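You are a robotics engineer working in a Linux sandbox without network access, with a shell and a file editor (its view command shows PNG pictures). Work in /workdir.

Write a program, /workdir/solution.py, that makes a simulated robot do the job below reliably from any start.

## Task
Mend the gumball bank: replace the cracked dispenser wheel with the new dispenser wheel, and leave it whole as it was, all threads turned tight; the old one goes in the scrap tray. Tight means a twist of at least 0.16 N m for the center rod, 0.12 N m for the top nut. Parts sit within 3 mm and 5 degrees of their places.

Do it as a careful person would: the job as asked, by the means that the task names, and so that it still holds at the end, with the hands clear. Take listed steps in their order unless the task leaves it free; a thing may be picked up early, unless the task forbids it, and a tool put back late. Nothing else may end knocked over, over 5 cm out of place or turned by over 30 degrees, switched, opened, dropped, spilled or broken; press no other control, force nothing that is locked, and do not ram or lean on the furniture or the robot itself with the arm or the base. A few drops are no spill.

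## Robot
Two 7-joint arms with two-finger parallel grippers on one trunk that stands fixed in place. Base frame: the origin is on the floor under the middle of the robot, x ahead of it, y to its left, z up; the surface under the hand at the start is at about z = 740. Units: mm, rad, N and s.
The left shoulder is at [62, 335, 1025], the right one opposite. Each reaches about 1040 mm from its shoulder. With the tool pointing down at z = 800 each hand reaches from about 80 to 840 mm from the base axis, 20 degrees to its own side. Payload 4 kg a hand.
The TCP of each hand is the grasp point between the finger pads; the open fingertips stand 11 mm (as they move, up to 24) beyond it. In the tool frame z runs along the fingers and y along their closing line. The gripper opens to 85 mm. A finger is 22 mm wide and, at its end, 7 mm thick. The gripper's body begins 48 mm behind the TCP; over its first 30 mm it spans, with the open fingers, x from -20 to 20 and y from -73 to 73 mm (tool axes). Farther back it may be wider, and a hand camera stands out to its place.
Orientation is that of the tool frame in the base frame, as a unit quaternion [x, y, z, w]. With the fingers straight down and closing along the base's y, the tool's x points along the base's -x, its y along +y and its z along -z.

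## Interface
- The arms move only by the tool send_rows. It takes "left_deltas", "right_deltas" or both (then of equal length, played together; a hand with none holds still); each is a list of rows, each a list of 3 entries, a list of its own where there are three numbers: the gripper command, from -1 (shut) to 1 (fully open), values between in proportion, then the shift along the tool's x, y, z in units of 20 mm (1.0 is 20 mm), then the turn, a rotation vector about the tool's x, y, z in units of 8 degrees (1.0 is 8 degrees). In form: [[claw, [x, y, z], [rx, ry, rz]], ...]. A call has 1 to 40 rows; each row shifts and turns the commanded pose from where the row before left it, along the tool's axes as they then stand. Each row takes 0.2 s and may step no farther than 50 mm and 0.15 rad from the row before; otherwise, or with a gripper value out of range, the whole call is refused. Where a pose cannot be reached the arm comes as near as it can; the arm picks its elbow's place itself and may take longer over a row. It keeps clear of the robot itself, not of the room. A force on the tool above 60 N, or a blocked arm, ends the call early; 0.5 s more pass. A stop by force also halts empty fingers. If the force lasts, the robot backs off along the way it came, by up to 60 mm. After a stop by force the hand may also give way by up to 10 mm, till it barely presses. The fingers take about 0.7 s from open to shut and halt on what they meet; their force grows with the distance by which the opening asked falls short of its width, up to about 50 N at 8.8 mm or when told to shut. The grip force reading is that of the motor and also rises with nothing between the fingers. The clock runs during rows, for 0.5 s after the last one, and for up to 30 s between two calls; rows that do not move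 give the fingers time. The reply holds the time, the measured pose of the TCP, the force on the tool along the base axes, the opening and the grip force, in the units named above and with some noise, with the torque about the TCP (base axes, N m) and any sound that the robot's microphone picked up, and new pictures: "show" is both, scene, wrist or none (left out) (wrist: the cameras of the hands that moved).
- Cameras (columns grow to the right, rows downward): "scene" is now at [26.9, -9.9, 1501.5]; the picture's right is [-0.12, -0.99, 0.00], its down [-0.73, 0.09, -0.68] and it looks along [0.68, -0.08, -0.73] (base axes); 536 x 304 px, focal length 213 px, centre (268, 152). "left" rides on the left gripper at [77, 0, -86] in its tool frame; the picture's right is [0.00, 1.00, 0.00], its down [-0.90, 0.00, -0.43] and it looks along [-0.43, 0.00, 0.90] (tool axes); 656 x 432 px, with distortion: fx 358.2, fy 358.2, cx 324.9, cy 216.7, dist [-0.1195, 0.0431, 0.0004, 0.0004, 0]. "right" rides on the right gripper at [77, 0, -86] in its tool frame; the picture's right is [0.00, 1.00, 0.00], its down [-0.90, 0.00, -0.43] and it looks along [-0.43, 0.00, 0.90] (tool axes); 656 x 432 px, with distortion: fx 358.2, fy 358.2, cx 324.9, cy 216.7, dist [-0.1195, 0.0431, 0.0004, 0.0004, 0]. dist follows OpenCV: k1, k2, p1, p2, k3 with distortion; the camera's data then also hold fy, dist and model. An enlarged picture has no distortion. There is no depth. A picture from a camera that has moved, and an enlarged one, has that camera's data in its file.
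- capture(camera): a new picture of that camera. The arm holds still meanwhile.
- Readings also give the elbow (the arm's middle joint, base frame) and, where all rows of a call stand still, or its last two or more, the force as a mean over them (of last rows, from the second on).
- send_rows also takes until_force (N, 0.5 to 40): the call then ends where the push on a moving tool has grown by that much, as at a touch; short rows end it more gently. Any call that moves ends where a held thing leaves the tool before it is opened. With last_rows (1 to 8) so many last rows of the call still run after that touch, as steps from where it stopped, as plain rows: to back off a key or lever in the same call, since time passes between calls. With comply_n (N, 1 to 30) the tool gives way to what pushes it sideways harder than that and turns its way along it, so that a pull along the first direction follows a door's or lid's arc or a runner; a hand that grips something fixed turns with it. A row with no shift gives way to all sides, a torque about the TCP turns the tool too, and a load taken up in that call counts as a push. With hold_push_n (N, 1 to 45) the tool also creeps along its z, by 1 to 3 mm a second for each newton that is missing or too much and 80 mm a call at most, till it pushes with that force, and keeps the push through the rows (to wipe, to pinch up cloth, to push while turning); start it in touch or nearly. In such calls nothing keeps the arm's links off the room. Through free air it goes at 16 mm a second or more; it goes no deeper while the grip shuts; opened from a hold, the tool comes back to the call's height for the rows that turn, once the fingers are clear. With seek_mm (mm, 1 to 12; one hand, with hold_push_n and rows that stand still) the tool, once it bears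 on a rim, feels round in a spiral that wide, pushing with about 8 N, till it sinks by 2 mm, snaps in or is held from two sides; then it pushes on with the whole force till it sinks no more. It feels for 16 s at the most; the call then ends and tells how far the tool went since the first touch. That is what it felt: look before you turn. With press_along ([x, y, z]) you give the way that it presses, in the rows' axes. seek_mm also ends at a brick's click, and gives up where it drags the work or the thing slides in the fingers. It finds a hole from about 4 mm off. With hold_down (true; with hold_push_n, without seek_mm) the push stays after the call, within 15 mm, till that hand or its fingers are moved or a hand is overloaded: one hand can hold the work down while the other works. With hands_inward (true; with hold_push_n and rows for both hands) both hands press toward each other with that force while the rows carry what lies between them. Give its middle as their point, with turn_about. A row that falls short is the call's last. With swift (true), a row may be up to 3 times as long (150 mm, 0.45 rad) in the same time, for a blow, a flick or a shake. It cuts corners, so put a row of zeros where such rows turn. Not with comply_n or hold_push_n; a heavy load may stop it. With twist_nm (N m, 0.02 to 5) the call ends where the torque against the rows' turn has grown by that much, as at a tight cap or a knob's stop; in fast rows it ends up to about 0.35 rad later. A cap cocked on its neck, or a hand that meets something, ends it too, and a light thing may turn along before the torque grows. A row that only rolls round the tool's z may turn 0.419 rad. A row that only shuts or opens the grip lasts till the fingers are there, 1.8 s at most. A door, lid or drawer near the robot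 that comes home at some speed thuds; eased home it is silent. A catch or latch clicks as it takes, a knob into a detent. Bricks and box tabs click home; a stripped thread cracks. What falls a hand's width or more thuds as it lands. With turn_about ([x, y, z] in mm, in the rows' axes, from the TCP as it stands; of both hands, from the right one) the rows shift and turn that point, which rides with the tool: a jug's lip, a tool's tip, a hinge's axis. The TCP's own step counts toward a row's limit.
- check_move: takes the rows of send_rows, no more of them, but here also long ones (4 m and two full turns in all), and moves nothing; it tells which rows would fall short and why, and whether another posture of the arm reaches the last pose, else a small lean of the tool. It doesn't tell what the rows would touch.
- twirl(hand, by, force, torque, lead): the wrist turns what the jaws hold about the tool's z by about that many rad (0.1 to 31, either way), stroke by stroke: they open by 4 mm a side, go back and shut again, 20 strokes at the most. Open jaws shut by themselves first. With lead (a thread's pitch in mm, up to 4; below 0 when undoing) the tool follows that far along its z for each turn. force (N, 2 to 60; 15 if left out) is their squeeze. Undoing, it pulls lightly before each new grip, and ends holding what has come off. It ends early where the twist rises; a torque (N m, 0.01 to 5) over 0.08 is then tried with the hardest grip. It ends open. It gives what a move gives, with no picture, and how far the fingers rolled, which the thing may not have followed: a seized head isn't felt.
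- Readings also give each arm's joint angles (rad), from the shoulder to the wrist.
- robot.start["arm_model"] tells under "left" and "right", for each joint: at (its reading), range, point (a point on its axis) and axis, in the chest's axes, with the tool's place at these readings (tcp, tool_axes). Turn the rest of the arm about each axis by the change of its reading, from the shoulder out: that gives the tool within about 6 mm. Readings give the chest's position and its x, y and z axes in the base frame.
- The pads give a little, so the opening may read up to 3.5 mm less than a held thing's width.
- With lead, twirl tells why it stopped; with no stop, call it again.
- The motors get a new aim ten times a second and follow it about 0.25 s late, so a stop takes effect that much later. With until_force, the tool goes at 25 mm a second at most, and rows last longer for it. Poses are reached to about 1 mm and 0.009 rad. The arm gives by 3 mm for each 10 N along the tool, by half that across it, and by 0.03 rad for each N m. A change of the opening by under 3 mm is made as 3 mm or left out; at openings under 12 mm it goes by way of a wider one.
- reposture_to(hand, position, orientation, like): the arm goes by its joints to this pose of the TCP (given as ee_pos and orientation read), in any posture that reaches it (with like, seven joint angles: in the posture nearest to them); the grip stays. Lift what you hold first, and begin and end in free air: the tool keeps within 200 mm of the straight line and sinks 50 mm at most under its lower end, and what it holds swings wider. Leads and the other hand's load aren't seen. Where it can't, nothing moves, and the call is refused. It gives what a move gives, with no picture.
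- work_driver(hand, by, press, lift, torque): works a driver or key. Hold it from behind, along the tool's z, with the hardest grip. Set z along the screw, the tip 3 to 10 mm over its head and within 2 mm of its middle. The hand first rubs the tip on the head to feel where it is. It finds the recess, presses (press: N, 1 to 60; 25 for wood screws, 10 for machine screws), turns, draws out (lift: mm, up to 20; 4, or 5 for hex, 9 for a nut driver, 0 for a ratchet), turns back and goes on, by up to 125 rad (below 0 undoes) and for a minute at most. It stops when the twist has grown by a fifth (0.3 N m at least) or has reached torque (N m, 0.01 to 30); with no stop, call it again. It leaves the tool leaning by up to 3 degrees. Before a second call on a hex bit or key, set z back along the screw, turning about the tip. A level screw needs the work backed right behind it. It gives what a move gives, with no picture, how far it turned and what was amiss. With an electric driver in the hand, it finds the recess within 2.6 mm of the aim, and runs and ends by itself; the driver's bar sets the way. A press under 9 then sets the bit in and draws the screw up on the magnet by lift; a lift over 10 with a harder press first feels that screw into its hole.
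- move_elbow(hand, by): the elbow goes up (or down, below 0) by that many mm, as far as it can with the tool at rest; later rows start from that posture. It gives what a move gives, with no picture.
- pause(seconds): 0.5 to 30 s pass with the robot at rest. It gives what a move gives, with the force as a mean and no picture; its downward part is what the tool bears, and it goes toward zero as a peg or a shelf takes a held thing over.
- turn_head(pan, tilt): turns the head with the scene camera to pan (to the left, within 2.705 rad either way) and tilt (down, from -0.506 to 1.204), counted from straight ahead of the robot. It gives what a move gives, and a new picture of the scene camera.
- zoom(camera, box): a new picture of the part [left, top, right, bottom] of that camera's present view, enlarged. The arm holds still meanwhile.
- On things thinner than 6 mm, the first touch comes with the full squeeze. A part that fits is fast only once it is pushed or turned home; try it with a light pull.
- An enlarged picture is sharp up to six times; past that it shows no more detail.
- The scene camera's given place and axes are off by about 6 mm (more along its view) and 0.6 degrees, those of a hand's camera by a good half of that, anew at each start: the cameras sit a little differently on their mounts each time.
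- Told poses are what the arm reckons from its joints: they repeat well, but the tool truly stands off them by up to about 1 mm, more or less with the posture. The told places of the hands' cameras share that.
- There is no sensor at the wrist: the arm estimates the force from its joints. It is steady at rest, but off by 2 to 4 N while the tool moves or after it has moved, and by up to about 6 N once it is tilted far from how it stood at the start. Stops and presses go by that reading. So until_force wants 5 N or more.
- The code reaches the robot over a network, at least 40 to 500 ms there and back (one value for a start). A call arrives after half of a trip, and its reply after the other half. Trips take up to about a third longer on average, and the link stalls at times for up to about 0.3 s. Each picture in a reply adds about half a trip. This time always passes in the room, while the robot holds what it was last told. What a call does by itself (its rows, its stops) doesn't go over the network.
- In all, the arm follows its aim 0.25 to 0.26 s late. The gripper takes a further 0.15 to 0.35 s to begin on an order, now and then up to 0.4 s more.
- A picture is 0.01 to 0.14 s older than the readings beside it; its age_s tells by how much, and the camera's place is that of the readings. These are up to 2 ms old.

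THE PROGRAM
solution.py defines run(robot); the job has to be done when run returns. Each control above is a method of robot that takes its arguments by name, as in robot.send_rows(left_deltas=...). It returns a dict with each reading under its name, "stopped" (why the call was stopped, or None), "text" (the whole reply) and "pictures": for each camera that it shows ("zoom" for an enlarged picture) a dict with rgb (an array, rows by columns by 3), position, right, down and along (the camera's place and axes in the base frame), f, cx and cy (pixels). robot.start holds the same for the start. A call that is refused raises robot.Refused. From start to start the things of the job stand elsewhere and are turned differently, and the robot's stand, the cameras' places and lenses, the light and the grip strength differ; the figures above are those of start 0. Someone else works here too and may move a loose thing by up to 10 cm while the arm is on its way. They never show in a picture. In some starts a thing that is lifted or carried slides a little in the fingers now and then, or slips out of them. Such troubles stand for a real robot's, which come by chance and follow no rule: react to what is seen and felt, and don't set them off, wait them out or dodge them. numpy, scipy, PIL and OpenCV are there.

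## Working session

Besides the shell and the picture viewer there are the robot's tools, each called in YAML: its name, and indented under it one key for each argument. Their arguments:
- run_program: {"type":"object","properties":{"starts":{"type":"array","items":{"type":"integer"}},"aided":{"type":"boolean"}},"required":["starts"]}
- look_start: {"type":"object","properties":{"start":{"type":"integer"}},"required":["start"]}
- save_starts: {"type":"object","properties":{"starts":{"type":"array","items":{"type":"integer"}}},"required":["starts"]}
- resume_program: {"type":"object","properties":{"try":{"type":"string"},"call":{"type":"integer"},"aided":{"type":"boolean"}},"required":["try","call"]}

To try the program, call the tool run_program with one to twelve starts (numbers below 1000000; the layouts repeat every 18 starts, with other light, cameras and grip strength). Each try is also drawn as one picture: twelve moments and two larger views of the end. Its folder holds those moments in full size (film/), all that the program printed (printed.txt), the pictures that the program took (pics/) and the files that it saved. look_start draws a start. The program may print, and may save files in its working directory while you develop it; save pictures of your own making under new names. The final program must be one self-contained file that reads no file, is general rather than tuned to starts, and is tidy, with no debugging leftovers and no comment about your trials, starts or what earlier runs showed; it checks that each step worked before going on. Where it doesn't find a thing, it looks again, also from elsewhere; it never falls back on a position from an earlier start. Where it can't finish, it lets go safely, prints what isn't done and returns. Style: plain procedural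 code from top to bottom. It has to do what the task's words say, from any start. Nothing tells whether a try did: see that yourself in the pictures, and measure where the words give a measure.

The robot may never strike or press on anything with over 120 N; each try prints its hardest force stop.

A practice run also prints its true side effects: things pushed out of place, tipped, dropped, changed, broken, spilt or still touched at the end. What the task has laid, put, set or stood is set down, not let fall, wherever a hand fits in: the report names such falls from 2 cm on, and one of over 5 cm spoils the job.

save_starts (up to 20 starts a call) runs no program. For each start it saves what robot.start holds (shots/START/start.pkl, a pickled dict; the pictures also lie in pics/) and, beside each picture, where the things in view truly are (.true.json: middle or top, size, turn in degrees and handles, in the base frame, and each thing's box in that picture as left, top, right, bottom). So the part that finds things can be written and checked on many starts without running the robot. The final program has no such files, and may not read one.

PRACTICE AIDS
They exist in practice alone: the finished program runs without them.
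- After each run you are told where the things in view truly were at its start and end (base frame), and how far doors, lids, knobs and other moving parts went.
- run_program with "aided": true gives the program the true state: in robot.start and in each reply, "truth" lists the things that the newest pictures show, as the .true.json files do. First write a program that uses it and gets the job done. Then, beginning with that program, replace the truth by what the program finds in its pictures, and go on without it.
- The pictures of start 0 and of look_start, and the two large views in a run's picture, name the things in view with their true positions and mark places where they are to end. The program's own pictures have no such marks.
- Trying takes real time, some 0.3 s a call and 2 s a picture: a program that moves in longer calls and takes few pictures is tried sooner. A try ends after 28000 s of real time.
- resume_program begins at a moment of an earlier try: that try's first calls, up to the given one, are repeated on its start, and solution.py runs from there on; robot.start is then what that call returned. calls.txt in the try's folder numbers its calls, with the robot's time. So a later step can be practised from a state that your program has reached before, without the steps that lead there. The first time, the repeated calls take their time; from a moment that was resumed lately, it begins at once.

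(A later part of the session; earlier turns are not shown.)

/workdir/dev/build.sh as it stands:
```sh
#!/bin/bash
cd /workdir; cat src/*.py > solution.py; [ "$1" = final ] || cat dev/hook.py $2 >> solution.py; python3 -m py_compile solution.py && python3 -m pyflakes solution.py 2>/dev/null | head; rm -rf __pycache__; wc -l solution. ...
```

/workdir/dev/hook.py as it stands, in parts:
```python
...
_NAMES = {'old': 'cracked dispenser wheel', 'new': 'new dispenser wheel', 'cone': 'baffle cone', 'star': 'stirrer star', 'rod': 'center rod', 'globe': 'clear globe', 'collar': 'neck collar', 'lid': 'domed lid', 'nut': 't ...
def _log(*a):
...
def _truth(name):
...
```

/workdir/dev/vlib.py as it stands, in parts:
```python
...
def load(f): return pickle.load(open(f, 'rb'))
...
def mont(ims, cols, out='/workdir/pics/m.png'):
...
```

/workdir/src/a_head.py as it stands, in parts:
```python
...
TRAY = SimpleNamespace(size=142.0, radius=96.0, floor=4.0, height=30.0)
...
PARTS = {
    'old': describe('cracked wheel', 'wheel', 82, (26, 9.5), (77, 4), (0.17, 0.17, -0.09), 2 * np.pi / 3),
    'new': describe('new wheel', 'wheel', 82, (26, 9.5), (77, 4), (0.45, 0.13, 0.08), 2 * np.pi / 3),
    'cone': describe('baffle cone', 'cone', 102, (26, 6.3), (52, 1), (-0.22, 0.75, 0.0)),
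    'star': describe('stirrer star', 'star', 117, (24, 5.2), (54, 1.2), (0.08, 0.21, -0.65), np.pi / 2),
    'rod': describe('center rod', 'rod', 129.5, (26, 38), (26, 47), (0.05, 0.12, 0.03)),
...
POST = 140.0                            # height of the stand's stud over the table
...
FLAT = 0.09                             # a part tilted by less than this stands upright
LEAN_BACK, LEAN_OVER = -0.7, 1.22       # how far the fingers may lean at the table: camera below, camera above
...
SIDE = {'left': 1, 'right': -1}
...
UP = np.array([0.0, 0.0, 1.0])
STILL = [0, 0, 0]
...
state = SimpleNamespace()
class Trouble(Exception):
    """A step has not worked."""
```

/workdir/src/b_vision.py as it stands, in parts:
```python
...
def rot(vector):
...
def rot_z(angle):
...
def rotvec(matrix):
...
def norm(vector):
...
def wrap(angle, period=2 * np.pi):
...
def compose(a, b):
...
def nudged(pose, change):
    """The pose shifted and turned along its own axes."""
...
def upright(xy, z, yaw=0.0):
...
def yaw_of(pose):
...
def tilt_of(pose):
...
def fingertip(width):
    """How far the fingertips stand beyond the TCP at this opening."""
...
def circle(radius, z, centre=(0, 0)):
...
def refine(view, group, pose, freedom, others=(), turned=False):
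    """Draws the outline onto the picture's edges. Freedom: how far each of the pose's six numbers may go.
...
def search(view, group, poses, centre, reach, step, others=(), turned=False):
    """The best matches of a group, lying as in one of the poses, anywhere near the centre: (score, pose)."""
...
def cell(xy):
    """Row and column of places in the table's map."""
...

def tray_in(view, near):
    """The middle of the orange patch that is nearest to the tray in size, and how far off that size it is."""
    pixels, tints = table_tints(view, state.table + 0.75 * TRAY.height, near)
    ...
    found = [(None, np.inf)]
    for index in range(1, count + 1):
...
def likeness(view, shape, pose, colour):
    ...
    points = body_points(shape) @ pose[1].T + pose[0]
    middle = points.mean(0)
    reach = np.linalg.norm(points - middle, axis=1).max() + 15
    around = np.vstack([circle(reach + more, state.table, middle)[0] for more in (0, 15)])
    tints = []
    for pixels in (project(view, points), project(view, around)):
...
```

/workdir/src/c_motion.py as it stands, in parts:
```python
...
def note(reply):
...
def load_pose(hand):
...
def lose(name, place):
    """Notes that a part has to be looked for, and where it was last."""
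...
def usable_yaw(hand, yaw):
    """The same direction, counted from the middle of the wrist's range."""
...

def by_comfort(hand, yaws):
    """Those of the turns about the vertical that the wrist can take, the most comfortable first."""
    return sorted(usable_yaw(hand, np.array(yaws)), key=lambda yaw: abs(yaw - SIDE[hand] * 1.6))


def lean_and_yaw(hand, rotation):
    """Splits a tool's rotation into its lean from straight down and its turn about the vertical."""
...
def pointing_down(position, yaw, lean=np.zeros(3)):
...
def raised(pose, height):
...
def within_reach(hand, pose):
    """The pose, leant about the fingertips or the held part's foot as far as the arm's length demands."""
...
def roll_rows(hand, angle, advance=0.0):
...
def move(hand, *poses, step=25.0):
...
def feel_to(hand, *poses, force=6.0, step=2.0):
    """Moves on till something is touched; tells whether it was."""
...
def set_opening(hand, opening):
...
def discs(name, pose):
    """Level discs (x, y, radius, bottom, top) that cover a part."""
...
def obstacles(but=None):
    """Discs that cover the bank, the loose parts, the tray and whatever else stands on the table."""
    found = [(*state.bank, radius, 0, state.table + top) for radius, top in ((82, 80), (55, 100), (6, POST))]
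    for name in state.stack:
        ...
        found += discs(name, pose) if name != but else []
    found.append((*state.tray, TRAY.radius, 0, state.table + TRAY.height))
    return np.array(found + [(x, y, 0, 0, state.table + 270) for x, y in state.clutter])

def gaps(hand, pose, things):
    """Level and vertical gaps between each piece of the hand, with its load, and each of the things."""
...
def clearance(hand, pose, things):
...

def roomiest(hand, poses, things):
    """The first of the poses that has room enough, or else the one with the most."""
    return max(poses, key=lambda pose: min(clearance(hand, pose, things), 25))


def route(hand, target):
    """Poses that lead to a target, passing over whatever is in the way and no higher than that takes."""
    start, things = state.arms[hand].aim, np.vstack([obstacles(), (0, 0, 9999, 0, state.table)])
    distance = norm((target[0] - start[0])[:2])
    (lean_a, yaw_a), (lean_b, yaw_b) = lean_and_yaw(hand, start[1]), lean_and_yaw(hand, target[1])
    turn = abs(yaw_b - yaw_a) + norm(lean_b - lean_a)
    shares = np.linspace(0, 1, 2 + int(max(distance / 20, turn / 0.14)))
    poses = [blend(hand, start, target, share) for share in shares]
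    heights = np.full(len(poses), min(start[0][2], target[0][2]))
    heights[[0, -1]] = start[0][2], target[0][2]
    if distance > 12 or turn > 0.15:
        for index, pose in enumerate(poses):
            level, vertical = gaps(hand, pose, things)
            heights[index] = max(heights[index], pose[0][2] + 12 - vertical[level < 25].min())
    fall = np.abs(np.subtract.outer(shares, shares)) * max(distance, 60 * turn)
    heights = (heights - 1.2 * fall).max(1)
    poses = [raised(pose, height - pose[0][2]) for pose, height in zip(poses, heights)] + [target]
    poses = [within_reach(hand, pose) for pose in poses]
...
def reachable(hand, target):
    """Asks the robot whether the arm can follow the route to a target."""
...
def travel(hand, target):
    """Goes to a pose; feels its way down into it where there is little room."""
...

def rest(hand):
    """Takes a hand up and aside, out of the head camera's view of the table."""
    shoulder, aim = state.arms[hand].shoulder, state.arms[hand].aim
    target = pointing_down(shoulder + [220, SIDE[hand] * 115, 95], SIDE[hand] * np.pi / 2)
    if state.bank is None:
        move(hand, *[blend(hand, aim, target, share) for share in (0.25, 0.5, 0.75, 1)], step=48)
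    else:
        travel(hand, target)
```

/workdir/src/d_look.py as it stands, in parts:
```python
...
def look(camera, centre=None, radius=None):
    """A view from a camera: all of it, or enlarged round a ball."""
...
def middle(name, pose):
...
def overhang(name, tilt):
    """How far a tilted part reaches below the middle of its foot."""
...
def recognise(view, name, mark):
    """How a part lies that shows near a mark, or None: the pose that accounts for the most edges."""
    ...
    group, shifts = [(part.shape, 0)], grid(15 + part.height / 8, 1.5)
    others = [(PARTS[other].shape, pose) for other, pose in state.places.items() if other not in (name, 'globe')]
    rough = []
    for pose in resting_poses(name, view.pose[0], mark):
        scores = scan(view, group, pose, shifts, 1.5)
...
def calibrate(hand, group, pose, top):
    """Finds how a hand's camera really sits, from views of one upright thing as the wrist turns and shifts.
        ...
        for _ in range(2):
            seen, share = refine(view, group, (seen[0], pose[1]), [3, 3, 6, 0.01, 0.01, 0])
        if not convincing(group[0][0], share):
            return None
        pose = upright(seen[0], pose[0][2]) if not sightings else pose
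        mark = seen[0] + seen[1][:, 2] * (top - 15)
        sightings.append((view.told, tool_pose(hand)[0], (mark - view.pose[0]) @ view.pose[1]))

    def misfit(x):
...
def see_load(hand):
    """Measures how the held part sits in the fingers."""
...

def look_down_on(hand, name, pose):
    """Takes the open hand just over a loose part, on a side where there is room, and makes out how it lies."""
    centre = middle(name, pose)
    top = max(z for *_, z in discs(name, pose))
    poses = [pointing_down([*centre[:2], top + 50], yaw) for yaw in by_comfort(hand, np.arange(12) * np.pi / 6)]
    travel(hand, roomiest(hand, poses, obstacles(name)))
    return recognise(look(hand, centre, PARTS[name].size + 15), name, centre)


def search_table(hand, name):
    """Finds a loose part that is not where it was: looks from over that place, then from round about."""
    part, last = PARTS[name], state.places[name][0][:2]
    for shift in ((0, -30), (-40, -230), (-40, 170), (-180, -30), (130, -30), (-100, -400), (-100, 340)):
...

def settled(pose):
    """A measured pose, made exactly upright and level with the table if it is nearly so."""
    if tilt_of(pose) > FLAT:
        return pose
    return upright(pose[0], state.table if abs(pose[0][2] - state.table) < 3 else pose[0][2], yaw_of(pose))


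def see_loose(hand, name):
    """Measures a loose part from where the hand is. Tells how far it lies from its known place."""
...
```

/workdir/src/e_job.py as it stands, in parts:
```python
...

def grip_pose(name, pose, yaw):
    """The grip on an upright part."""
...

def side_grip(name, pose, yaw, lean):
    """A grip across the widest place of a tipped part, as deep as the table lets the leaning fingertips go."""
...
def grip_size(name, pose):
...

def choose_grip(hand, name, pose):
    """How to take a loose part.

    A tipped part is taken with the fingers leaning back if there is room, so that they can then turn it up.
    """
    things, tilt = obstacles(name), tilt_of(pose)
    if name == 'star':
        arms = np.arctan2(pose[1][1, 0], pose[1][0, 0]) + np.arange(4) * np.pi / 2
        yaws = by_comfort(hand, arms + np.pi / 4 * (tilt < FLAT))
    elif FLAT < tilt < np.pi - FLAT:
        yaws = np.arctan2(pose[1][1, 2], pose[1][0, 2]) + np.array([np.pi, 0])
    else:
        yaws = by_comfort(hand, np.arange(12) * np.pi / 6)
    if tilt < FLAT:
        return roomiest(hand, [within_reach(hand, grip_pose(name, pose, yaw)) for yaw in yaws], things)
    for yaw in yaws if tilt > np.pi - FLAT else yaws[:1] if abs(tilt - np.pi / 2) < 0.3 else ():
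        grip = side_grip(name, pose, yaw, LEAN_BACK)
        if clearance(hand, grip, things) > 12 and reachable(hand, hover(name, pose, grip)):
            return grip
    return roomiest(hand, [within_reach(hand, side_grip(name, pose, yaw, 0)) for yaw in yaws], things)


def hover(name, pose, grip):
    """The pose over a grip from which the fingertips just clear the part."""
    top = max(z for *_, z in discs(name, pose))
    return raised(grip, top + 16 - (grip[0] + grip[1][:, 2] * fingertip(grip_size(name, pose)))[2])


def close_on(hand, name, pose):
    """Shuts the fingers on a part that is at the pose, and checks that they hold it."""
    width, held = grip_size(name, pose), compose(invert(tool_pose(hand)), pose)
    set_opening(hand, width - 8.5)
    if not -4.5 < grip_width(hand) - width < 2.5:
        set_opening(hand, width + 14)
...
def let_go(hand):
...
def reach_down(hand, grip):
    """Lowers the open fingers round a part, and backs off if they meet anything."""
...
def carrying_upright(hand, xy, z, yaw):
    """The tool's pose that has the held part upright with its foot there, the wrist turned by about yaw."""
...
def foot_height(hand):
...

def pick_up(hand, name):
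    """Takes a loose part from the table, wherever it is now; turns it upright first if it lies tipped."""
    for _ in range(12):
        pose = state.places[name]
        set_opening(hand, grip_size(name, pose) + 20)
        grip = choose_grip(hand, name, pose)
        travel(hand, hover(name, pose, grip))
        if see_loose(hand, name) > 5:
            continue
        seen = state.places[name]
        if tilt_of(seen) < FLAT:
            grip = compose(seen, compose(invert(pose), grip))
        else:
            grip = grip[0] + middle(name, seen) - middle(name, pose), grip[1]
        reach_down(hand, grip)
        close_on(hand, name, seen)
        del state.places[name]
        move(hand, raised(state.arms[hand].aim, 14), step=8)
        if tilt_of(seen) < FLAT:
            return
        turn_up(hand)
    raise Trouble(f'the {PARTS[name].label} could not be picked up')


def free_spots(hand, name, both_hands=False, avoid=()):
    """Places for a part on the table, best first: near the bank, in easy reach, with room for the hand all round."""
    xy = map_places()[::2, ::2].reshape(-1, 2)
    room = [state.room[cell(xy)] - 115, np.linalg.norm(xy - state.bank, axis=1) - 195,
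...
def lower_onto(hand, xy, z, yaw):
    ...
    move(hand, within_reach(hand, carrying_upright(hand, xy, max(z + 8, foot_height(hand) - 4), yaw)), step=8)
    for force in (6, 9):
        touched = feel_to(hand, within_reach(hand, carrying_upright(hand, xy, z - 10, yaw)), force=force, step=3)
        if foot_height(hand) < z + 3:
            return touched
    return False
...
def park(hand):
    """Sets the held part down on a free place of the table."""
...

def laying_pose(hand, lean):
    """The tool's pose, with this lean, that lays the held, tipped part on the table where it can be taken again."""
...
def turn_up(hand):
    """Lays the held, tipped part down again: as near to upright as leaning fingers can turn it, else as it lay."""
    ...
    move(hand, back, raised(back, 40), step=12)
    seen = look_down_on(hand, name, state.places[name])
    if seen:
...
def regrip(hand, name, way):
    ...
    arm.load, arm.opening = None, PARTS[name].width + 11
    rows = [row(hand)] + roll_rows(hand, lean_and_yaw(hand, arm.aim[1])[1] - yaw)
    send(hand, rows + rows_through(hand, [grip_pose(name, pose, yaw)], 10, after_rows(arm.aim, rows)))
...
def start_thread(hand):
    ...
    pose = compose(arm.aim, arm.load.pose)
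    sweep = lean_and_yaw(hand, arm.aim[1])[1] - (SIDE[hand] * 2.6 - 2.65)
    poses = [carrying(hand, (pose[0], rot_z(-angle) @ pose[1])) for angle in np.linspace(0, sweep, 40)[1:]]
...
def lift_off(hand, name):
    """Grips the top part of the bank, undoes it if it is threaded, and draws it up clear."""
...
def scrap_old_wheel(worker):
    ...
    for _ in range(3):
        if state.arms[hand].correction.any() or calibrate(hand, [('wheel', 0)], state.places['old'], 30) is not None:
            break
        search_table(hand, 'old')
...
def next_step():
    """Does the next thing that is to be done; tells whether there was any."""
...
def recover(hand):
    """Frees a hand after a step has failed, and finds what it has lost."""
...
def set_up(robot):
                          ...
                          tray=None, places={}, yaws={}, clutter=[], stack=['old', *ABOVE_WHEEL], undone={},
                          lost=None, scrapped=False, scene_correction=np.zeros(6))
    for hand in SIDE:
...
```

View /workdir/runs/017_start14/film.png

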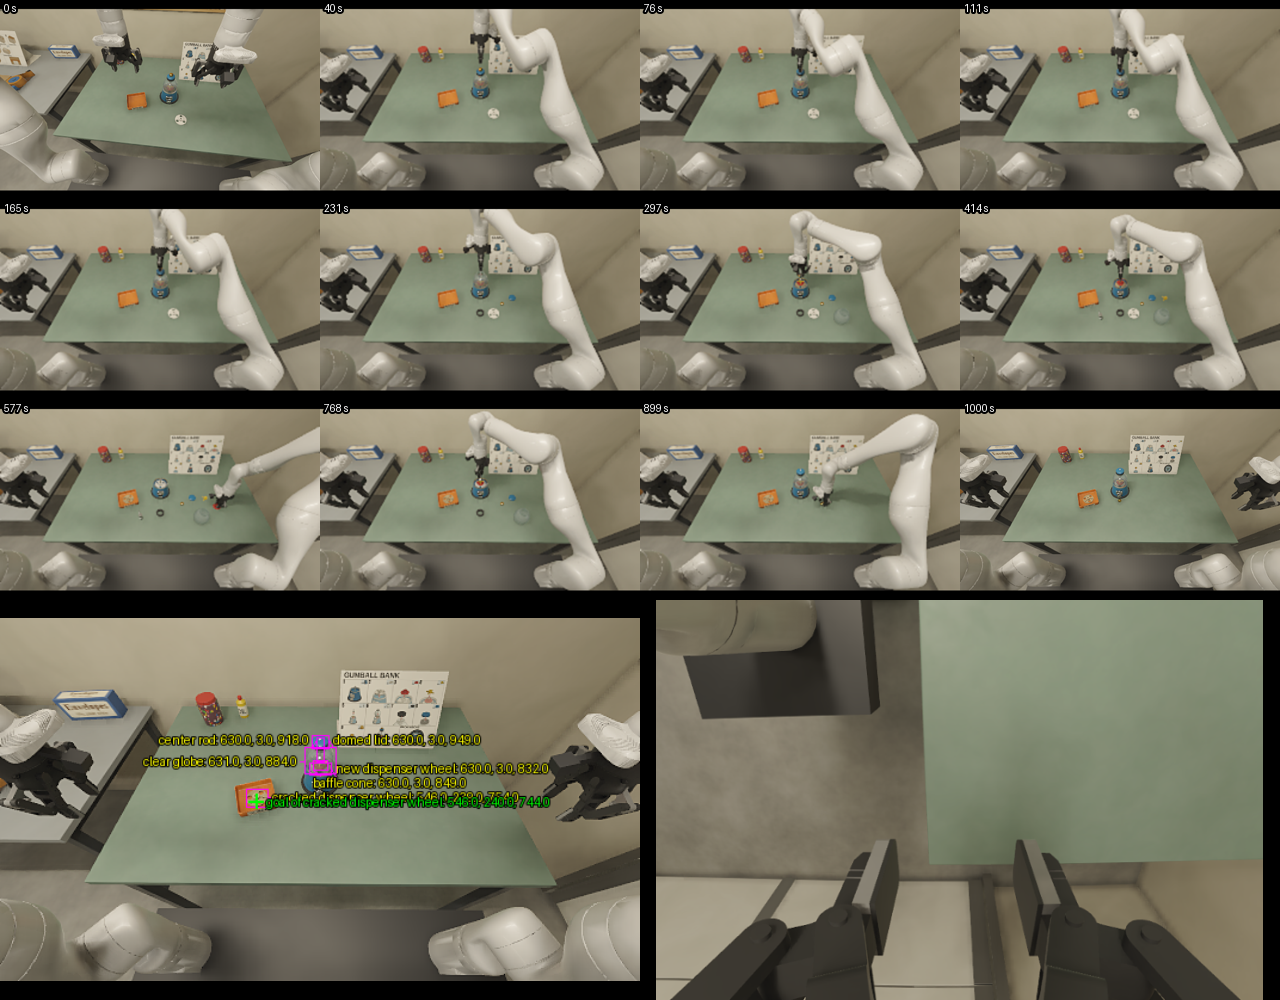

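```bash
cd /workdir; sed -n 1,12p runs/017_start13/log.txt | cut -c1-170; grep -c "calibrate" runs/017_start13/log.txt; grep -n "refine nut" runs/017_start13/log.txt | awk 'NR%2==0' | head -30 | cut -c1-110; python3 - <<'E'
import pickle,glob,numpy as np
s=pickle.load(open(glob.glob('/workdir/shots/*/start.pkl')[0],'rb'))
print([k for k in s])
for h in ('left','right'):
    m=s['arm_model'][h]; print(h, np.round(m['axis'][-1],2), np.round(m['tool_axes'],2).tolist(), m['range'][-1], m['at'][-1])
E
ls runs/017_start14/pics | tail -12
```

```text
   0    0.0 > survey
   4    8.3   tray_in . [620.0, 0.0] -> ([724.51, 323.27] 24.95)
   4    8.3 > find_bank right
   4    8.3   > calibrate right ((nut 219) (lid 199) (collar 189)) <595.0,-55.0,740.0 y0.0 t0.0,0.0>
   6   23.4     refine nut <572.0,-42.5,744.5 y0.0 t0.5,-0.5> q=0.87 from <574.0,-44.5,746.0 y0.0 t0.0,0.0> pic 3
   6   23.4     refine nut <571.9,-42.3,744.5 y0.0 t0.5,-0.6> q=0.87 from <572.0,-42.5,744.5 y0.0 t0.0,0.0> pic 3
   8   26.1     refine nut <573.2,-43.4,744.2 y0.0 t0.3,-0.5> q=0.87 from <574.9,-46.8,740.0 y0.0 t0.0,0.0> pic 4
   8   26.1     refine nut <574.0,-43.0,747.8 y0.0 t-0.4,0.3> q=0.36 from <573.2,-43.4,744.2 y0.0 t0.0,0.0> pic 4
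   8   26.1   > search_bank right
  11   34.2   > calibrate right ((nut 219) (lid 199) (collar 189)) <595.0,-55.0,740.0 y0.0 t0.0,0.0>
  13   42.3     refine nut <571.7,-42.9,744.5 y0.0 t0.5,-0.5> q=0.87 from <574.0,-44.5,746.0 y0.0 t0.0,0.0> pic 6
  13   42.3     refine nut <571.6,-42.8,744.5 y0.0 t0.6,-0.5> q=0.87 from <571.7,-42.9,744.5 y0.0 t0.0,0.0> pic 6
9
6:   6   23.4     refine nut <571.9,-42.3,744.5 y0.0 t0.5,-0.6> q=0.87 from <572.0,-42.5,744.5 y0.0 t0.0,0.0> 
8:   8   26.1     refine nut <574.0,-43.0,747.8 y0.0 t-0.4,0.3> q=0.36 from <573.2,-43.4,744.2 y0.0 t0.0,0.0> 
12:  13   42.3     refine nut <571.6,-42.8,744.5 y0.0 t0.6,-0.5> q=0.87 from <571.7,-42.9,744.5 y0.0 t0.0,0.0>
14:  15   45.2     refine nut <573.6,-43.2,745.6 y0.0 t-0.3,0.4> q=0.42 from <573.2,-43.1,744.1 y0.0 t0.0,0.0>
18:  20   61.5     refine nut <572.0,-42.3,744.5 y0.0 t0.5,-0.6> q=0.88 from <572.1,-42.5,744.5 y0.0 t0.0,0.0>
20:  22   64.3     refine nut <572.9,-43.4,744.1 y0.0 t0.4,-0.5> q=0.87 from <573.0,-43.6,744.1 y0.0 t0.0,0.0>
22:  24   68.0     refine nut <569.6,-47.7,748.2 y0.0 t-0.6,0.1> q=0.43 from <568.8,-48.6,744.4 y0.0 t0.0,0.0>
31:  33   95.4     refine nut <572.0,-42.7,744.5 y0.0 t0.6,-0.6> q=0.88 from <572.1,-42.8,744.5 y0.0 t0.0,0.0>
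33:  35   98.2     refine nut <573.4,-43.2,747.0 y0.0 t-0.4,0.4> q=0.42 from <572.9,-43.5,744.2 y0.0 t0.0,0.0>
37:  40  114.4     refine nut <571.9,-42.8,744.5 y0.0 t0.6,-0.5> q=0.87 from <572.0,-43.0,744.5 y0.0 t0.0,0.0>
39:  42  117.2     refine nut <573.6,-42.9,745.5 y0.0 t-0.3,0.2> q=0.44 from <572.9,-43.1,744.1 y0.0 t0.0,0.0>
43:  47  133.4     refine nut <572.0,-42.7,744.3 y0.0 t0.6,-0.5> q=0.86 from <572.1,-42.8,744.3 y0.0 t0.0,0.0>
45:  49  136.3     refine nut <573.0,-43.3,744.3 y0.0 t0.3,-0.5> q=0.87 from <573.2,-43.6,744.3 y0.0 t0.0,0.0>
47:  51  140.0     refine nut <568.9,-48.7,744.5 y0.0 t0.6,0.0> q=0.88 from <569.0,-48.7,744.5 y0.0 t0.0,0.0> 
49:  53  143.8     refine nut <572.9,-43.6,744.4 y0.0 t0.4,-0.5> q=0.89 from <573.1,-43.8,744.3 y0.0 t0.0,0.0>
51:  55  148.2     refine nut <580.5,-46.9,744.1 y0.0 t-0.4,-0.4> q=0.96 from <580.4,-47.0,744.1 y0.0 t0.0,0.0
53:  57  152.3     refine nut <576.5,-54.1,744.2 y0.0 t-0.1,0.3> q=0.94 from <576.5,-54.0,744.2 y0.0 t0.0,0.0>
55:  59  154.8     refine nut <576.6,-54.3,744.5 y0.0 t-0.0,0.3> q=0.94 from <576.6,-54.2,744.5 y0.0 t0.0,0.0>
64:  68  173.7     refine nut <575.3,-49.3,959.6 y0.0 t0.0,0.0> q=0.97 from <575.3,-49.4,959.5 y0.0 t0.0,0.0> 
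351: 434 1082.4     refine nut <479.4,-220.2,740.5 y-142.0 t-0.0,0.0> q=0.97 from <479.7,-220.1,740.5 y-142.0 
['stopped', 'text', 't', 'left_ee_pos', 'left_orientation', 'left_contact_force', 'left_wrist_torque', 'left_grip_width', 'left_gripper_force', 'left_joint angles', 'left_elbow', 'right_ee_pos', 'right_orientation', 'right_contact_force', 'right_wrist_torque', 'right_grip_width', 'right_gripper_force', 'right_joint angles', 'right_elbow', 'chest position', 'chest axes', 'head pan, tilt', 'pictures', 'arm_model']
left [-0.  0. -1.] [[-1.0, 0.0, 0.0], [0.0, 1.0, 0.0], [-0.0, 0.0, -1.0]] [-3.05433, 3.05433] 2.46737
right [-0. -0.  1.] [[-1.0, 0.0, -0.0], [0.0, 1.0, 0.0], [0.0, 0.0, -1.0]] [-3.05433, 3.05433] 2.61607
518_zoom.json
518_zoom.png
524_zoom.json
524_zoom.png
530_zoom.json
530_zoom.png
536_zoom.json
536_zoom.png
542_zoom.json
542_zoom.png
548_zoom.json
548_zoom.png
```

```bash
cd /workdir; ls runs/017_start14/pics | grep png | tr '\n' ' ' | tail -c 400; python3 - <<'E'
exec(open('/workdir/dev/vlib.py').read())
fs=sorted(glob.glob('runs/017_start14/pics/*.png'), key=lambda f:int(os.path.basename(f).split('_')[0]))
fs=[f for f in fs if not os.path.basename(f).startswith('000')]
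mont([np.array(Image.open(fs[i-1]).convert('RGB')) for i in (108,109,110,111)],2)
E
```

```text
om.png 437_right.png 438_zoom.png 441_zoom.png 443_zoom.png 448_zoom.png 452_right.png 453_zoom.png 455_zoom.png 457_zoom.png 462_zoom.png 464_zoom.png 469_zoom.png 470_zoom.png 473_zoom.png 479_zoom.png 484_zoom.png 486_zoom.png 488_zoom.png 490_right.png 491_zoom.png 494_zoom.png 499_zoom.png 506_zoom.png 512_zoom.png 518_zoom.png 524_zoom.png 530_zoom.png 536_zoom.png 542_zoom.png 548_zoom.png 
```

View /workdir/pics/m.png

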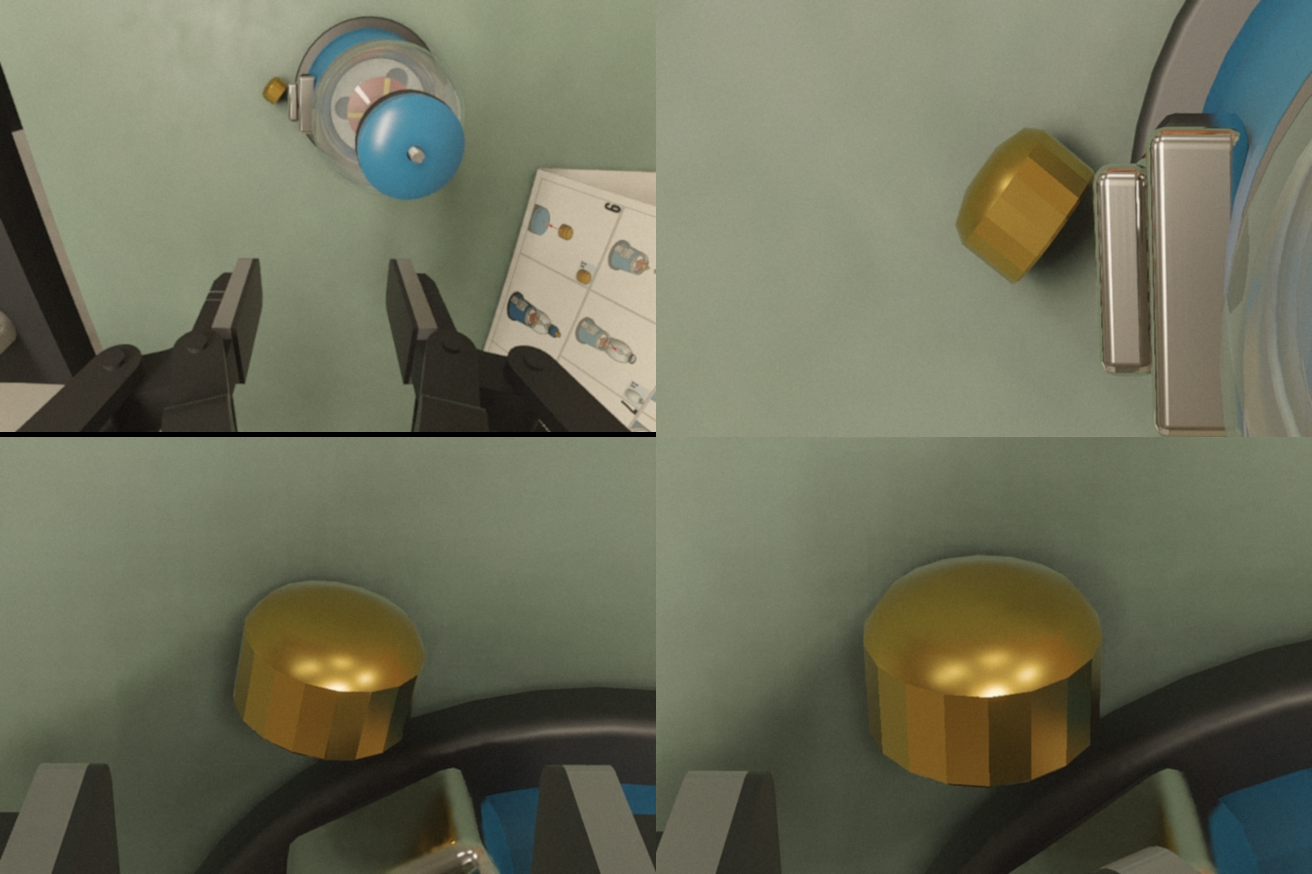

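```bash
cd /workdir; cat > dev/ed.py <<'E'
def sub(f, a, b, n=1):
    f = '/workdir/' + f; s = open(f).read(); assert s.count(a) >= 1, (f, a); open(f, 'w').write(s.replace(a, b, n))
def fun(f, name, new):
    """replace a whole top-level function"""
    import re
    f = '/workdir/' + f; s = open(f).read(); i = s.index(f'\ndef {name}(') + 1
    m = re.search(r'\n\n\n(?=\S)', s[i:]); j = i + m.start() if m else len(s.rstrip('\n'))
    open(f, 'w').write(s[:i] + new.strip('\n') + s[j:] if new.strip() else s[:i] + s[j + 3:])
E
python3 - <<'E'
exec(open('dev/ed.py').read())
M, L, J, V = 'src/c_motion.py', 'src/d_look.py', 'src/e_job.py', 'src/b_vision.py'
fun(M, 'by_comfort', '''
def by_comfort(hand, yaws):
    """Those of the turns about the vertical that the wrist can take, the most comfortable first."""
    yaws = [yaw for yaw in usable_yaw(hand, np.array(yaws)) if abs(yaw - SIDE[hand] * 2.6) < 2.9]
    return sorted(yaws, key=lambda yaw: abs(yaw - SIDE[hand] * 1.6))
''')
fun(M, 'blend', '''
def wrist_yaw(hand):
    """The tool's present turn about the vertical, counted as the wrist's last joint is wound."""
    wound = SIDE[hand] * (2.6 - state.readings[hand + '_joint angles'][-1])
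    return wound + wrap(lean_and_yaw(hand, state.arms[hand].aim[1])[1] - wound)


def straight_way(hand, target):
    """Evenly spaced poses from the commanded one to a target, and the way's length with its turns counted in."""
    start, yaw_a = state.arms[hand].aim, wrist_yaw(hand)
    lean_a, (lean_b, yaw_b) = lean_and_yaw(hand, start[1])[0], lean_and_yaw(hand, target[1])
    roll = wrap(yaw_b - yaw_a) if abs(wrap(yaw_b - yaw_a)) < 0.3 else yaw_b - yaw_a
    length = max(norm((target[0] - start[0])[:2]), 80 * (abs(roll) + norm(lean_b - lean_a)))
    return [pointing_down(start[0] + share * (target[0] - start[0]), yaw_a + share * roll,
                          lean_a + share * (lean_b - lean_a))
            for share in np.linspace(0, 1, 2 + int(max(length / 20, abs(roll) / 0.14)))], length
''')
fun(M, 'route', '''
def route(hand, target):
    """Poses that lead to a target, passing over whatever is in the way and no higher than that takes."""
    start, things = state.arms[hand].aim, np.vstack([obstacles(), (0, 0, 9999, 0, state.table)])
    poses, length = straight_way(hand, target)
    heights = np.full(len(poses), min(start[0][2], target[0][2]))
    heights[[0, -1]] = start[0][2], target[0][2]
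    for index, pose in enumerate(poses if length > 12 else []):
        level, vertical = gaps(hand, pose, things)
        heights[index] = max(heights[index], pose[0][2] + 12 - vertical[level < 25].min())
    along = np.linspace(0, length, len(poses))
    heights = (heights - 1.2 * np.abs(np.subtract.outer(along, along))).max(1)
    poses = [raised(pose, height - pose[0][2]) for pose, height in zip(poses, heights)] + [target]
    poses = [within_reach(hand, pose) for pose in poses]
    return [pose for pose, before in zip(poses[:-1], [start] + poses)
            if norm(pose[0] - before[0]) + 100 * norm(rotvec(before[1].T @ pose[1])) > 2] + poses[-1:]
''')
fun(M, 'rest', '''
def rest(hand):
    """Takes a hand up and aside, out of the head camera's view of the table."""
    target = pointing_down(state.arms[hand].shoulder + [220, SIDE[hand] * 115, 95], SIDE[hand] * np.pi / 2)
    if state.bank is None:
        move(hand, *straight_way(hand, target)[0][1:], step=48)
    else:
        travel(hand, target)
''')
fun(M, 'roomiest', '''
def roomiest(hand, poses, things):
    """The first of the poses that has room enough, or else the one in which the hand is least crowded."""
    return min(poses, key=lambda pose: np.sum(np.minimum(np.maximum(*gaps(hand, pose, things)).min(1) - 25, 0) ** 2))
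''')
sub(M, "((82, 80), (55, 100), (6, POST))", "((77, 80), (55, 100), (6, POST))")
sub(M, "    found.append((*state.tray, TRAY.radius, 0, state.table + TRAY.height))\n", """    if but not in state.places or not in_tray(state.places[but][0]):
        found.append((*state.tray, TRAY.radius, 0, state.table + TRAY.height))
""")
sub(V, "def tray_in(", '''def in_tray(place):
    return state.tray is not None and norm(place[:2] - state.tray) < 0.4 * TRAY.size


def tray_in(''')
sub(V, """    middle = points.mean(0)
    reach = np.linalg.norm(points - middle, axis=1).max() + 15
    around = np.vstack([circle(reach + more, state.table, middle)[0] for more in (0, 15)])
""", """    centre = points.mean(0)
    if in_tray(centre):
        return 0.5
    reach = np.linalg.norm(points - centre, axis=1).max() + 15
    around = np.vstack([circle(reach + more, state.table, centre)[0] for more in (0, 15)])
""")
sub(L, "refine(view, group, (seen[0], pose[1]), [3, 3, 6, 0.01, 0.01, 0])", "refine(view, group, seen, [3, 3, 6, 0.007, 0.007, 0])")
sub(L, "        pose = upright(seen[0], pose[0][2]) if not sightings else pose\n        mark = seen[0] + seen[1][:, 2] * (top - 15)\n", "        mark = seen[0] + seen[1][:, 2] * (top - 15)\n        pose = upright(mark, pose[0][2])\n")
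sub(L, """    others = [(PARTS[other].shape, pose) for other, pose in state.places.items() if other not in (name, 'globe')]
""", """    others = [(PARTS[other].shape, pose) for other, pose in state.places.items() if other not in (name, 'globe')]
    others.append(('stand', upright(state.bank, state.table)))
""")
fun(L, 'look_down_on', '''
def look_down_on(hand, name, pose):
    """Takes the open hand over a loose part, as low as there is room, and makes out how it lies."""
    centre, things = middle(name, pose), obstacles(name)
    top, yaws = max(z for *_, z in discs(name, pose)), by_comfort(hand, np.arange(12) * np.pi / 6)
    for height in (50, 110, 170, 250):
        target = roomiest(hand, [pointing_down([*centre[:2], top + height], yaw) for yaw in yaws], things)
        if clearance(hand, target, things) > 8:
            break
    travel(hand, target)
    return recognise(look(hand, centre, PARTS[name].size + 15), name, centre)
''')
fun(L, 'settled', '''
def settled(pose):
    """A measured pose, made exactly upright and level with the table or the tray's floor if it is nearly so."""
    if tilt_of(pose) > FLAT:
        return pose
    floor = state.table + TRAY.floor * in_tray(pose[0])
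    return upright(pose[0], floor if abs(pose[0][2] - floor) < 7 else pose[0][2], yaw_of(pose))
''')
fun(J, 'grip_pose', '''
def grip_pose(name, pose, yaw, lean=0.0):
    """The grip on an upright part."""
    part, rotation = PARTS[name], pointing_down(STILL, yaw)[1] @ rot([0, lean, 0])
    return pose[0] + UP * (part.tips + 5.5 * abs(lean)) - rotation[:, 2] * fingertip(part.width), rotation
''')
fun(J, 'side_grip', '''
def side_grip(name, pose, yaw, lean=0.0, cant=0.0):
    """A grip across the widest place of a tipped part, as deep as the table lets the fingertips go.

    The fingers lean about their closing line and cant about the line across it.
    """
    part, rotation = PARTS[name], pointing_down(STILL, yaw)[1] @ rot([cant, 0, 0]) @ rot([0, lean, 0])
    waist = pose[0] + pose[1][:, 2] * part.waist + rotation[:, 0] * (5 * pose[1][2, 2] if lean == LEAN_BACK else 0)
    corner = np.abs(rotation[2, :2]) @ [11, part.girth / 2 + 9]
    depth = min(5, (waist[2] - corner - state.table - 2) / -rotation[2, 2])
    return waist + rotation[:, 2] * (depth - fingertip(part.girth)), rotation
''')
fun(J, 'choose_grip', '''
def choose_grip(hand, name, pose):
    """How to take a loose part, and whether that grip leans back so that it can turn a tipped part up.

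    Where upright fingers have no room they lean away from what is in the way. Grips that failed are left out.
    """
    things, tilt = obstacles(name), tilt_of(pose)
    lying = abs(tilt - np.pi / 2) < 0.3

    def untried(grips):
        return [grip for grip in grips if all(norm(grip[0] - other[0]) > 15 or norm(grip[1] - other[1]) > 0.25
                                              for other in state.failed_grips)]

    if name == 'star':
        arms = np.arctan2(pose[1][1, 0], pose[1][0, 0]) + np.arange(4) * np.pi / 2
        yaws = by_comfort(hand, arms + np.pi / 4 * (tilt < FLAT))
    elif FLAT < tilt < np.pi - FLAT:
        yaws = np.arctan2(pose[1][1, 2], pose[1][0, 2]) + np.array([np.pi, 0])
    else:
        yaws = by_comfort(hand, np.arange(12) * np.pi / 6)
    turning = yaws if tilt > np.pi - FLAT else yaws[:1] if lying else []
    for grip in untried([side_grip(name, pose, yaw, LEAN_BACK) for yaw in turning]):
        if clearance(hand, grip, things) > 12 and reachable(hand, hover(name, pose, grip)):
            return grip, True
    grips = []
    for leans, cants in (((0,), (0,)), ((0, -0.3, 0.3), (0, -0.25, 0.25) if lying else (0,))):
        grips += [grip_pose(name, pose, yaw, lean) if tilt < FLAT else side_grip(name, pose, yaw, lean, cant)
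                  for yaw in yaws for lean in leans for cant in cants]
        grip = roomiest(hand, [within_reach(hand, grip) for grip in untried(grips) or grips], things)
        if untried([grip]) and clearance(hand, grip, things) > 5:
            break
    return grip, False
''')
fun(J, 'pick_up', '''
def pick_up(hand, name):
    """Takes a loose part from the table, wherever it is now.

    One that lies tipped or in a tight place is first laid down again, till it stands upright and free.
    """
    for _ in range(12):
        pose = state.places[name]
        set_opening(hand, grip_size(name, pose) + 20)
        grip, turning = choose_grip(hand, name, pose)
        state.failed_grips.append(grip)
        travel(hand, hover(name, pose, grip))
        if see_loose(hand, name) > 5:
            state.failed_grips.pop()
            continue
        seen = state.places[name]
        turn = rot_z(wrap(yaw_of(seen) - yaw_of(pose), np.pi / 2) * (name == 'star' and tilt_of(seen) < FLAT))
        reach_down(hand, (middle(name, seen) + turn @ (grip[0] - middle(name, pose)), turn @ grip[1]))
        close_on(hand, name, seen)
        del state.places[name]
        state.failed_grips.clear()
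        move(hand, raised(state.arms[hand].aim, 14), step=8)
        if tilt_of(seen) < FLAT and grip[1][2, 2] < -0.99:
            return
        lay_down(hand, turning)
    raise Trouble(f'the {PARTS[name].label} could not be picked up')
''')
sub(J, """    for force in (6, 9):
        touched = feel_to(hand, within_reach(hand, carrying_upright(hand, xy, z - 10, yaw)), force=force, step=3)
        if foot_height(hand) < z + 3:
""", """    for force, slack in ((6, 3), (9, 6)):
        touched = feel_to(hand, within_reach(hand, carrying_upright(hand, xy, z - 12, yaw)), force=force, step=3)
        if foot_height(hand) < z + slack:
""")
fun(J, 'laying_pose', '''
def laying_pose(hand, leaning):
    """The tool's pose, leaning so but for a turn about the vertical, that lays the held part on the table.

    There is room at that place to take the part again with the fingers leaning back.
    """
    load, things = state.arms[hand].load, obstacles()
    pose = compose((np.zeros(3), leaning), load.pose)
    height = state.table + overhang(load.name, tilt_of(pose)) - pose[0][2]
    lying = abs(tilt_of(pose) - np.pi / 2) < 0.3
    bearing = np.arctan2(-pose[1][1, 2], -pose[1][0, 2]) if lying else lean_and_yaw(hand, leaning)[1]
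    for spot in free_spots(hand, load.name)[:2000:5]:
        for yaw in SIDE[hand] * np.radians([90, 120, 60, 150]):
            turn = rot_z(yaw - bearing)
            target = np.r_[spot - (turn @ middle(load.name, pose))[:2], height], turn @ leaning
            again = side_grip(load.name, compose(target, load.pose), yaw, LEAN_BACK)
            if (min(clearance(hand, target, things), clearance(hand, again, things)) > 25
                    and state.room[cell(target[0] - 300 * target[1][:, 2])] > 0
                    and reachable(hand, raised(target, 25))):
                return target
    raise Trouble(f'there is no room to lay the {PARTS[load.name].label} down')
''')
fun(J, 'turn_up', '''
def lay_down(hand, turning):
    """Lays the held part on a roomy place: as it lay or, if turning, as near to upright as the fingers can lean."""
    arm = state.arms[hand]
    name = arm.load.name
    see_load(hand)
    swing = min(tilt_of(load_pose(hand)), LEAN_OVER - np.arcsin(arm.aim[1][2, 0])) if turning else 0
    target = laying_pose(hand, arm.aim[1] @ rot([0, swing, 0]))
    travel(hand, raised(target, 25))
    if not feel_to(hand, raised(target, -10), step=3):
        raise Trouble(f'the {PARTS[name].label} did not come to bear on the table')
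    state.places[name] = load_pose(hand)
    let_go(hand)
    back = nudged(arm.aim, [0, 0, -45 - PARTS[name].radius, 0, 0, 0])
    move(hand, back, raised(back, 40), step=12)
    seen = look_down_on(hand, name, state.places[name])
    if seen:
        state.places[name] = settled(seen)
    else:
        search_table(hand, name)
''')
sub(J, "        turn_up(hand)\n    elif arm.load:", "        lay_down(hand, False)\n    elif arm.load:")
sub(J, "roll_rows(hand, lean_and_yaw(hand, arm.aim[1])[1] - yaw)", "roll_rows(hand, wrist_yaw(hand) - yaw)")
sub(J, "sweep = lean_and_yaw(hand, arm.aim[1])[1] - (SIDE", "sweep = wrist_yaw(hand) - (SIDE")
sub(J, "lost=None, scrapped=False,", "failed_grips=[], lost=None, scrapped=False,")
sub(J, """        if state.arms[hand].correction.any() or calibrate(hand, [('wheel', 0)], state.places['old'], 30) is not None:
""", """        wheel = upright(state.places['old'][0], state.table)
        if state.arms[hand].correction.any() or calibrate(hand, [('wheel', 0)], wheel, 30) is not None:
""")
sub('dev/hook.py', 'turn_up', 'lay_down')
E
dev/build.sh; cat dev/x_drop.py
```

```text
1687 solution.py

# ======== development scenario: drop every part and record views ========
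def _pic(v): return dict(rgb=v.rgb, told=v.told, pose=v.pose, fingers=v.fingers, fx=v.fx, fy=v.fy, cx=v.cx, cy=v.cy, dist=v.dist)
def _snapshot():
    d = {k: v for k, v in state.__dict__.items() if k not in ('robot', 'readings', 'arms', 'scene')}
    return pickle.loads(pickle.dumps(d))
def _scenario(robot):
    set_up(robot); survey(); hand = 'right'; find_bank(hand)
    rng = np.random.default_rng(int(abs(robot.start['left_ee_pos'][0]) * 1000 + abs(robot.start['right_ee_pos'][1]) * 10))
    out = []
    try:
        for name in reversed(list(state.stack)):
            lift_off(hand, name)
            spot = free_spot(hand, name); arm = state.arms[hand]
            lean = np.radians(rng.choice([0, 40, 60, 75] if name != 'globe' else [0, 0, 10, 40]))
            h = rng.uniform(120, 210) if name != 'globe' else rng.uniform(60, 200)
            yaw = -np.pi / 2
            travel(hand, carrying_upright(hand, spot, state.table + h, yaw))
            foot = compose(arm.aim, arm.load.pose)[0]; R = rot([lean, 0, 0])
            move(hand, (foot + R @ (arm.aim[0] - foot), R @ arm.aim[1]))
            arm.load = None; set_opening(hand, 85); note(state.robot.pause(seconds=3))
            state.places[name] = upright(spot, state.table)
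            move(hand, raised(arm.aim, 30))
            travel(hand, pointing_down([*spot, state.table + 260], yaw))
            set_opening(hand, opening_for(name))
            _D.truth.pop(_NAMES[name], None)
            wide = look(hand); t = _D.truth.get(_NAMES[name])
            if t is None: look('scene'); t = _D.truth.get(_NAMES[name])
            _log('DROP', name, 'lean', round(np.degrees(lean)), 'h', round(h), spot, _truth(name))
            rec = dict(name=name, wide=_pic(wide), truth=t, state=_snapshot(), spot=spot); out.append(rec)
            if t is None or t['centre'][2] < 700: continue
            c = np.array(t['centre'], float); state.places[name] = upright(c, state.table)
            size = np.hypot(PARTS[name].radius, PARTS[name].height / 2)
            if norm(c[:2] - arm.shoulder[:2]) > 760 or c[0] < 250: continue
            if norm(c[:2] - spot) > 90: travel(hand, pointing_down([*(c[:2] + [20, 30]), state.table + 260], yaw))
            rec['far'] = _pic(look(hand, c + [4, -5, 0], size + 25))
            if norm(c[:2] - state.bank) < 140: continue
            travel(hand, pointing_down([c[0], c[1], t['foot_top_z'][1] + 55], yaw))
            rec['near'] = _pic(look(hand, c, size + 15)); rec['truth2'] = _D.truth.get(_NAMES[name])
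    finally:
        pickle.dump(out, open('drops.pkl', 'wb'))
_run = _scenario
```

```bash
cd /workdir; cat > dev/x_drop.py <<'E'

# ======== development scenario: drop every part, then find it, pick it up and park it ========
def _scenario(robot):
    set_up(robot); next_step(); hand = state.worker
    rng = np.random.default_rng(int(abs(robot.start['left_ee_pos'][0]) * 1000 + abs(robot.start['right_ee_pos'][1]) * 10))
    for name in reversed(list(state.stack)):
        lift_off(hand, name); arm = state.arms[hand]
        near = rng.random() < 0.5 and name != 'globe'
        lean = np.radians(rng.choice([0, 60, 75, 75] if name != 'globe' else [0]))
        spot = free_spots(hand, name)[0]; h = rng.uniform(110, 170); yaw = -np.pi / 2
        if near:
            for _ in range(50):
                a = rng.uniform(2.2, 4.9); spot = state.bank + rng.uniform(80, 100) * np.array([np.cos(a), np.sin(a)]) * (1 + PARTS[name].radius / 100)
                if all(norm(spot - p[0][:2]) > 75 for p in state.places.values()): break
            yaw = a + np.pi; h = rng.choice([30, 150]); lean *= h > 100
        if name == 'globe': h = 20
        pose = carrying_upright(hand, spot, state.table + h, yaw)
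        foot = compose(pose, arm.load.pose)[0]; R = rot(lean * np.cross(UP, (np.r_[spot - state.bank, 0]) / norm(spot - state.bank))) if lean else np.eye(3)
        if near and not lean: R = rot(0.3 * np.cross(UP, (np.r_[spot - state.bank, 0]) / norm(spot - state.bank)))
        try:
            travel(hand, (foot + R @ (pose[0] - foot), R @ pose[1]))
        except Trouble:
            _log('no way there')
        place = load_pose(hand)[0] if arm.load else spot
        arm.load = None; set_opening(hand, 85); note(state.robot.pause(seconds=3)); lose(name, place)
        move(hand, nudged(arm.aim, [0, 0, -40, 0, 0, 0])); look('scene'); t0 = state.readings['t']
        _log('DROP', name, 'lean', round(np.degrees(lean)), 'h', round(h), 'near', near, _truth(name)); tr = _D.truth.get(_NAMES[name]); errs = []
        for attempt in range(4):
            try:
                recover(hand); pick_up(hand, name); see_load(hand); held = state.arms[hand].load.pose; park(hand); ok = True; break
            except Trouble as e: errs.append(str(e)); ok = False
        t = _D.truth.get(_NAMES[name])
        print(name, 'r=%d' % norm(np.array(tr['centre'][:2]) - state.bank), 'tilt', tr['tilt'], 'z', tr['centre'][2], '->', 'OK' if ok and t['tilt'] < 3 else 'FAIL', '%ds' % (state.readings['t'] - t0), errs or '')
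        state.lost = None
        if not ok:
            if arm.load: let_go(hand)
            state.places[name] = upright(t['centre'], state.table)
_run = _scenario
E
dev/build.sh dev dev/x_drop.py
```

```text
1725 solution.py
```

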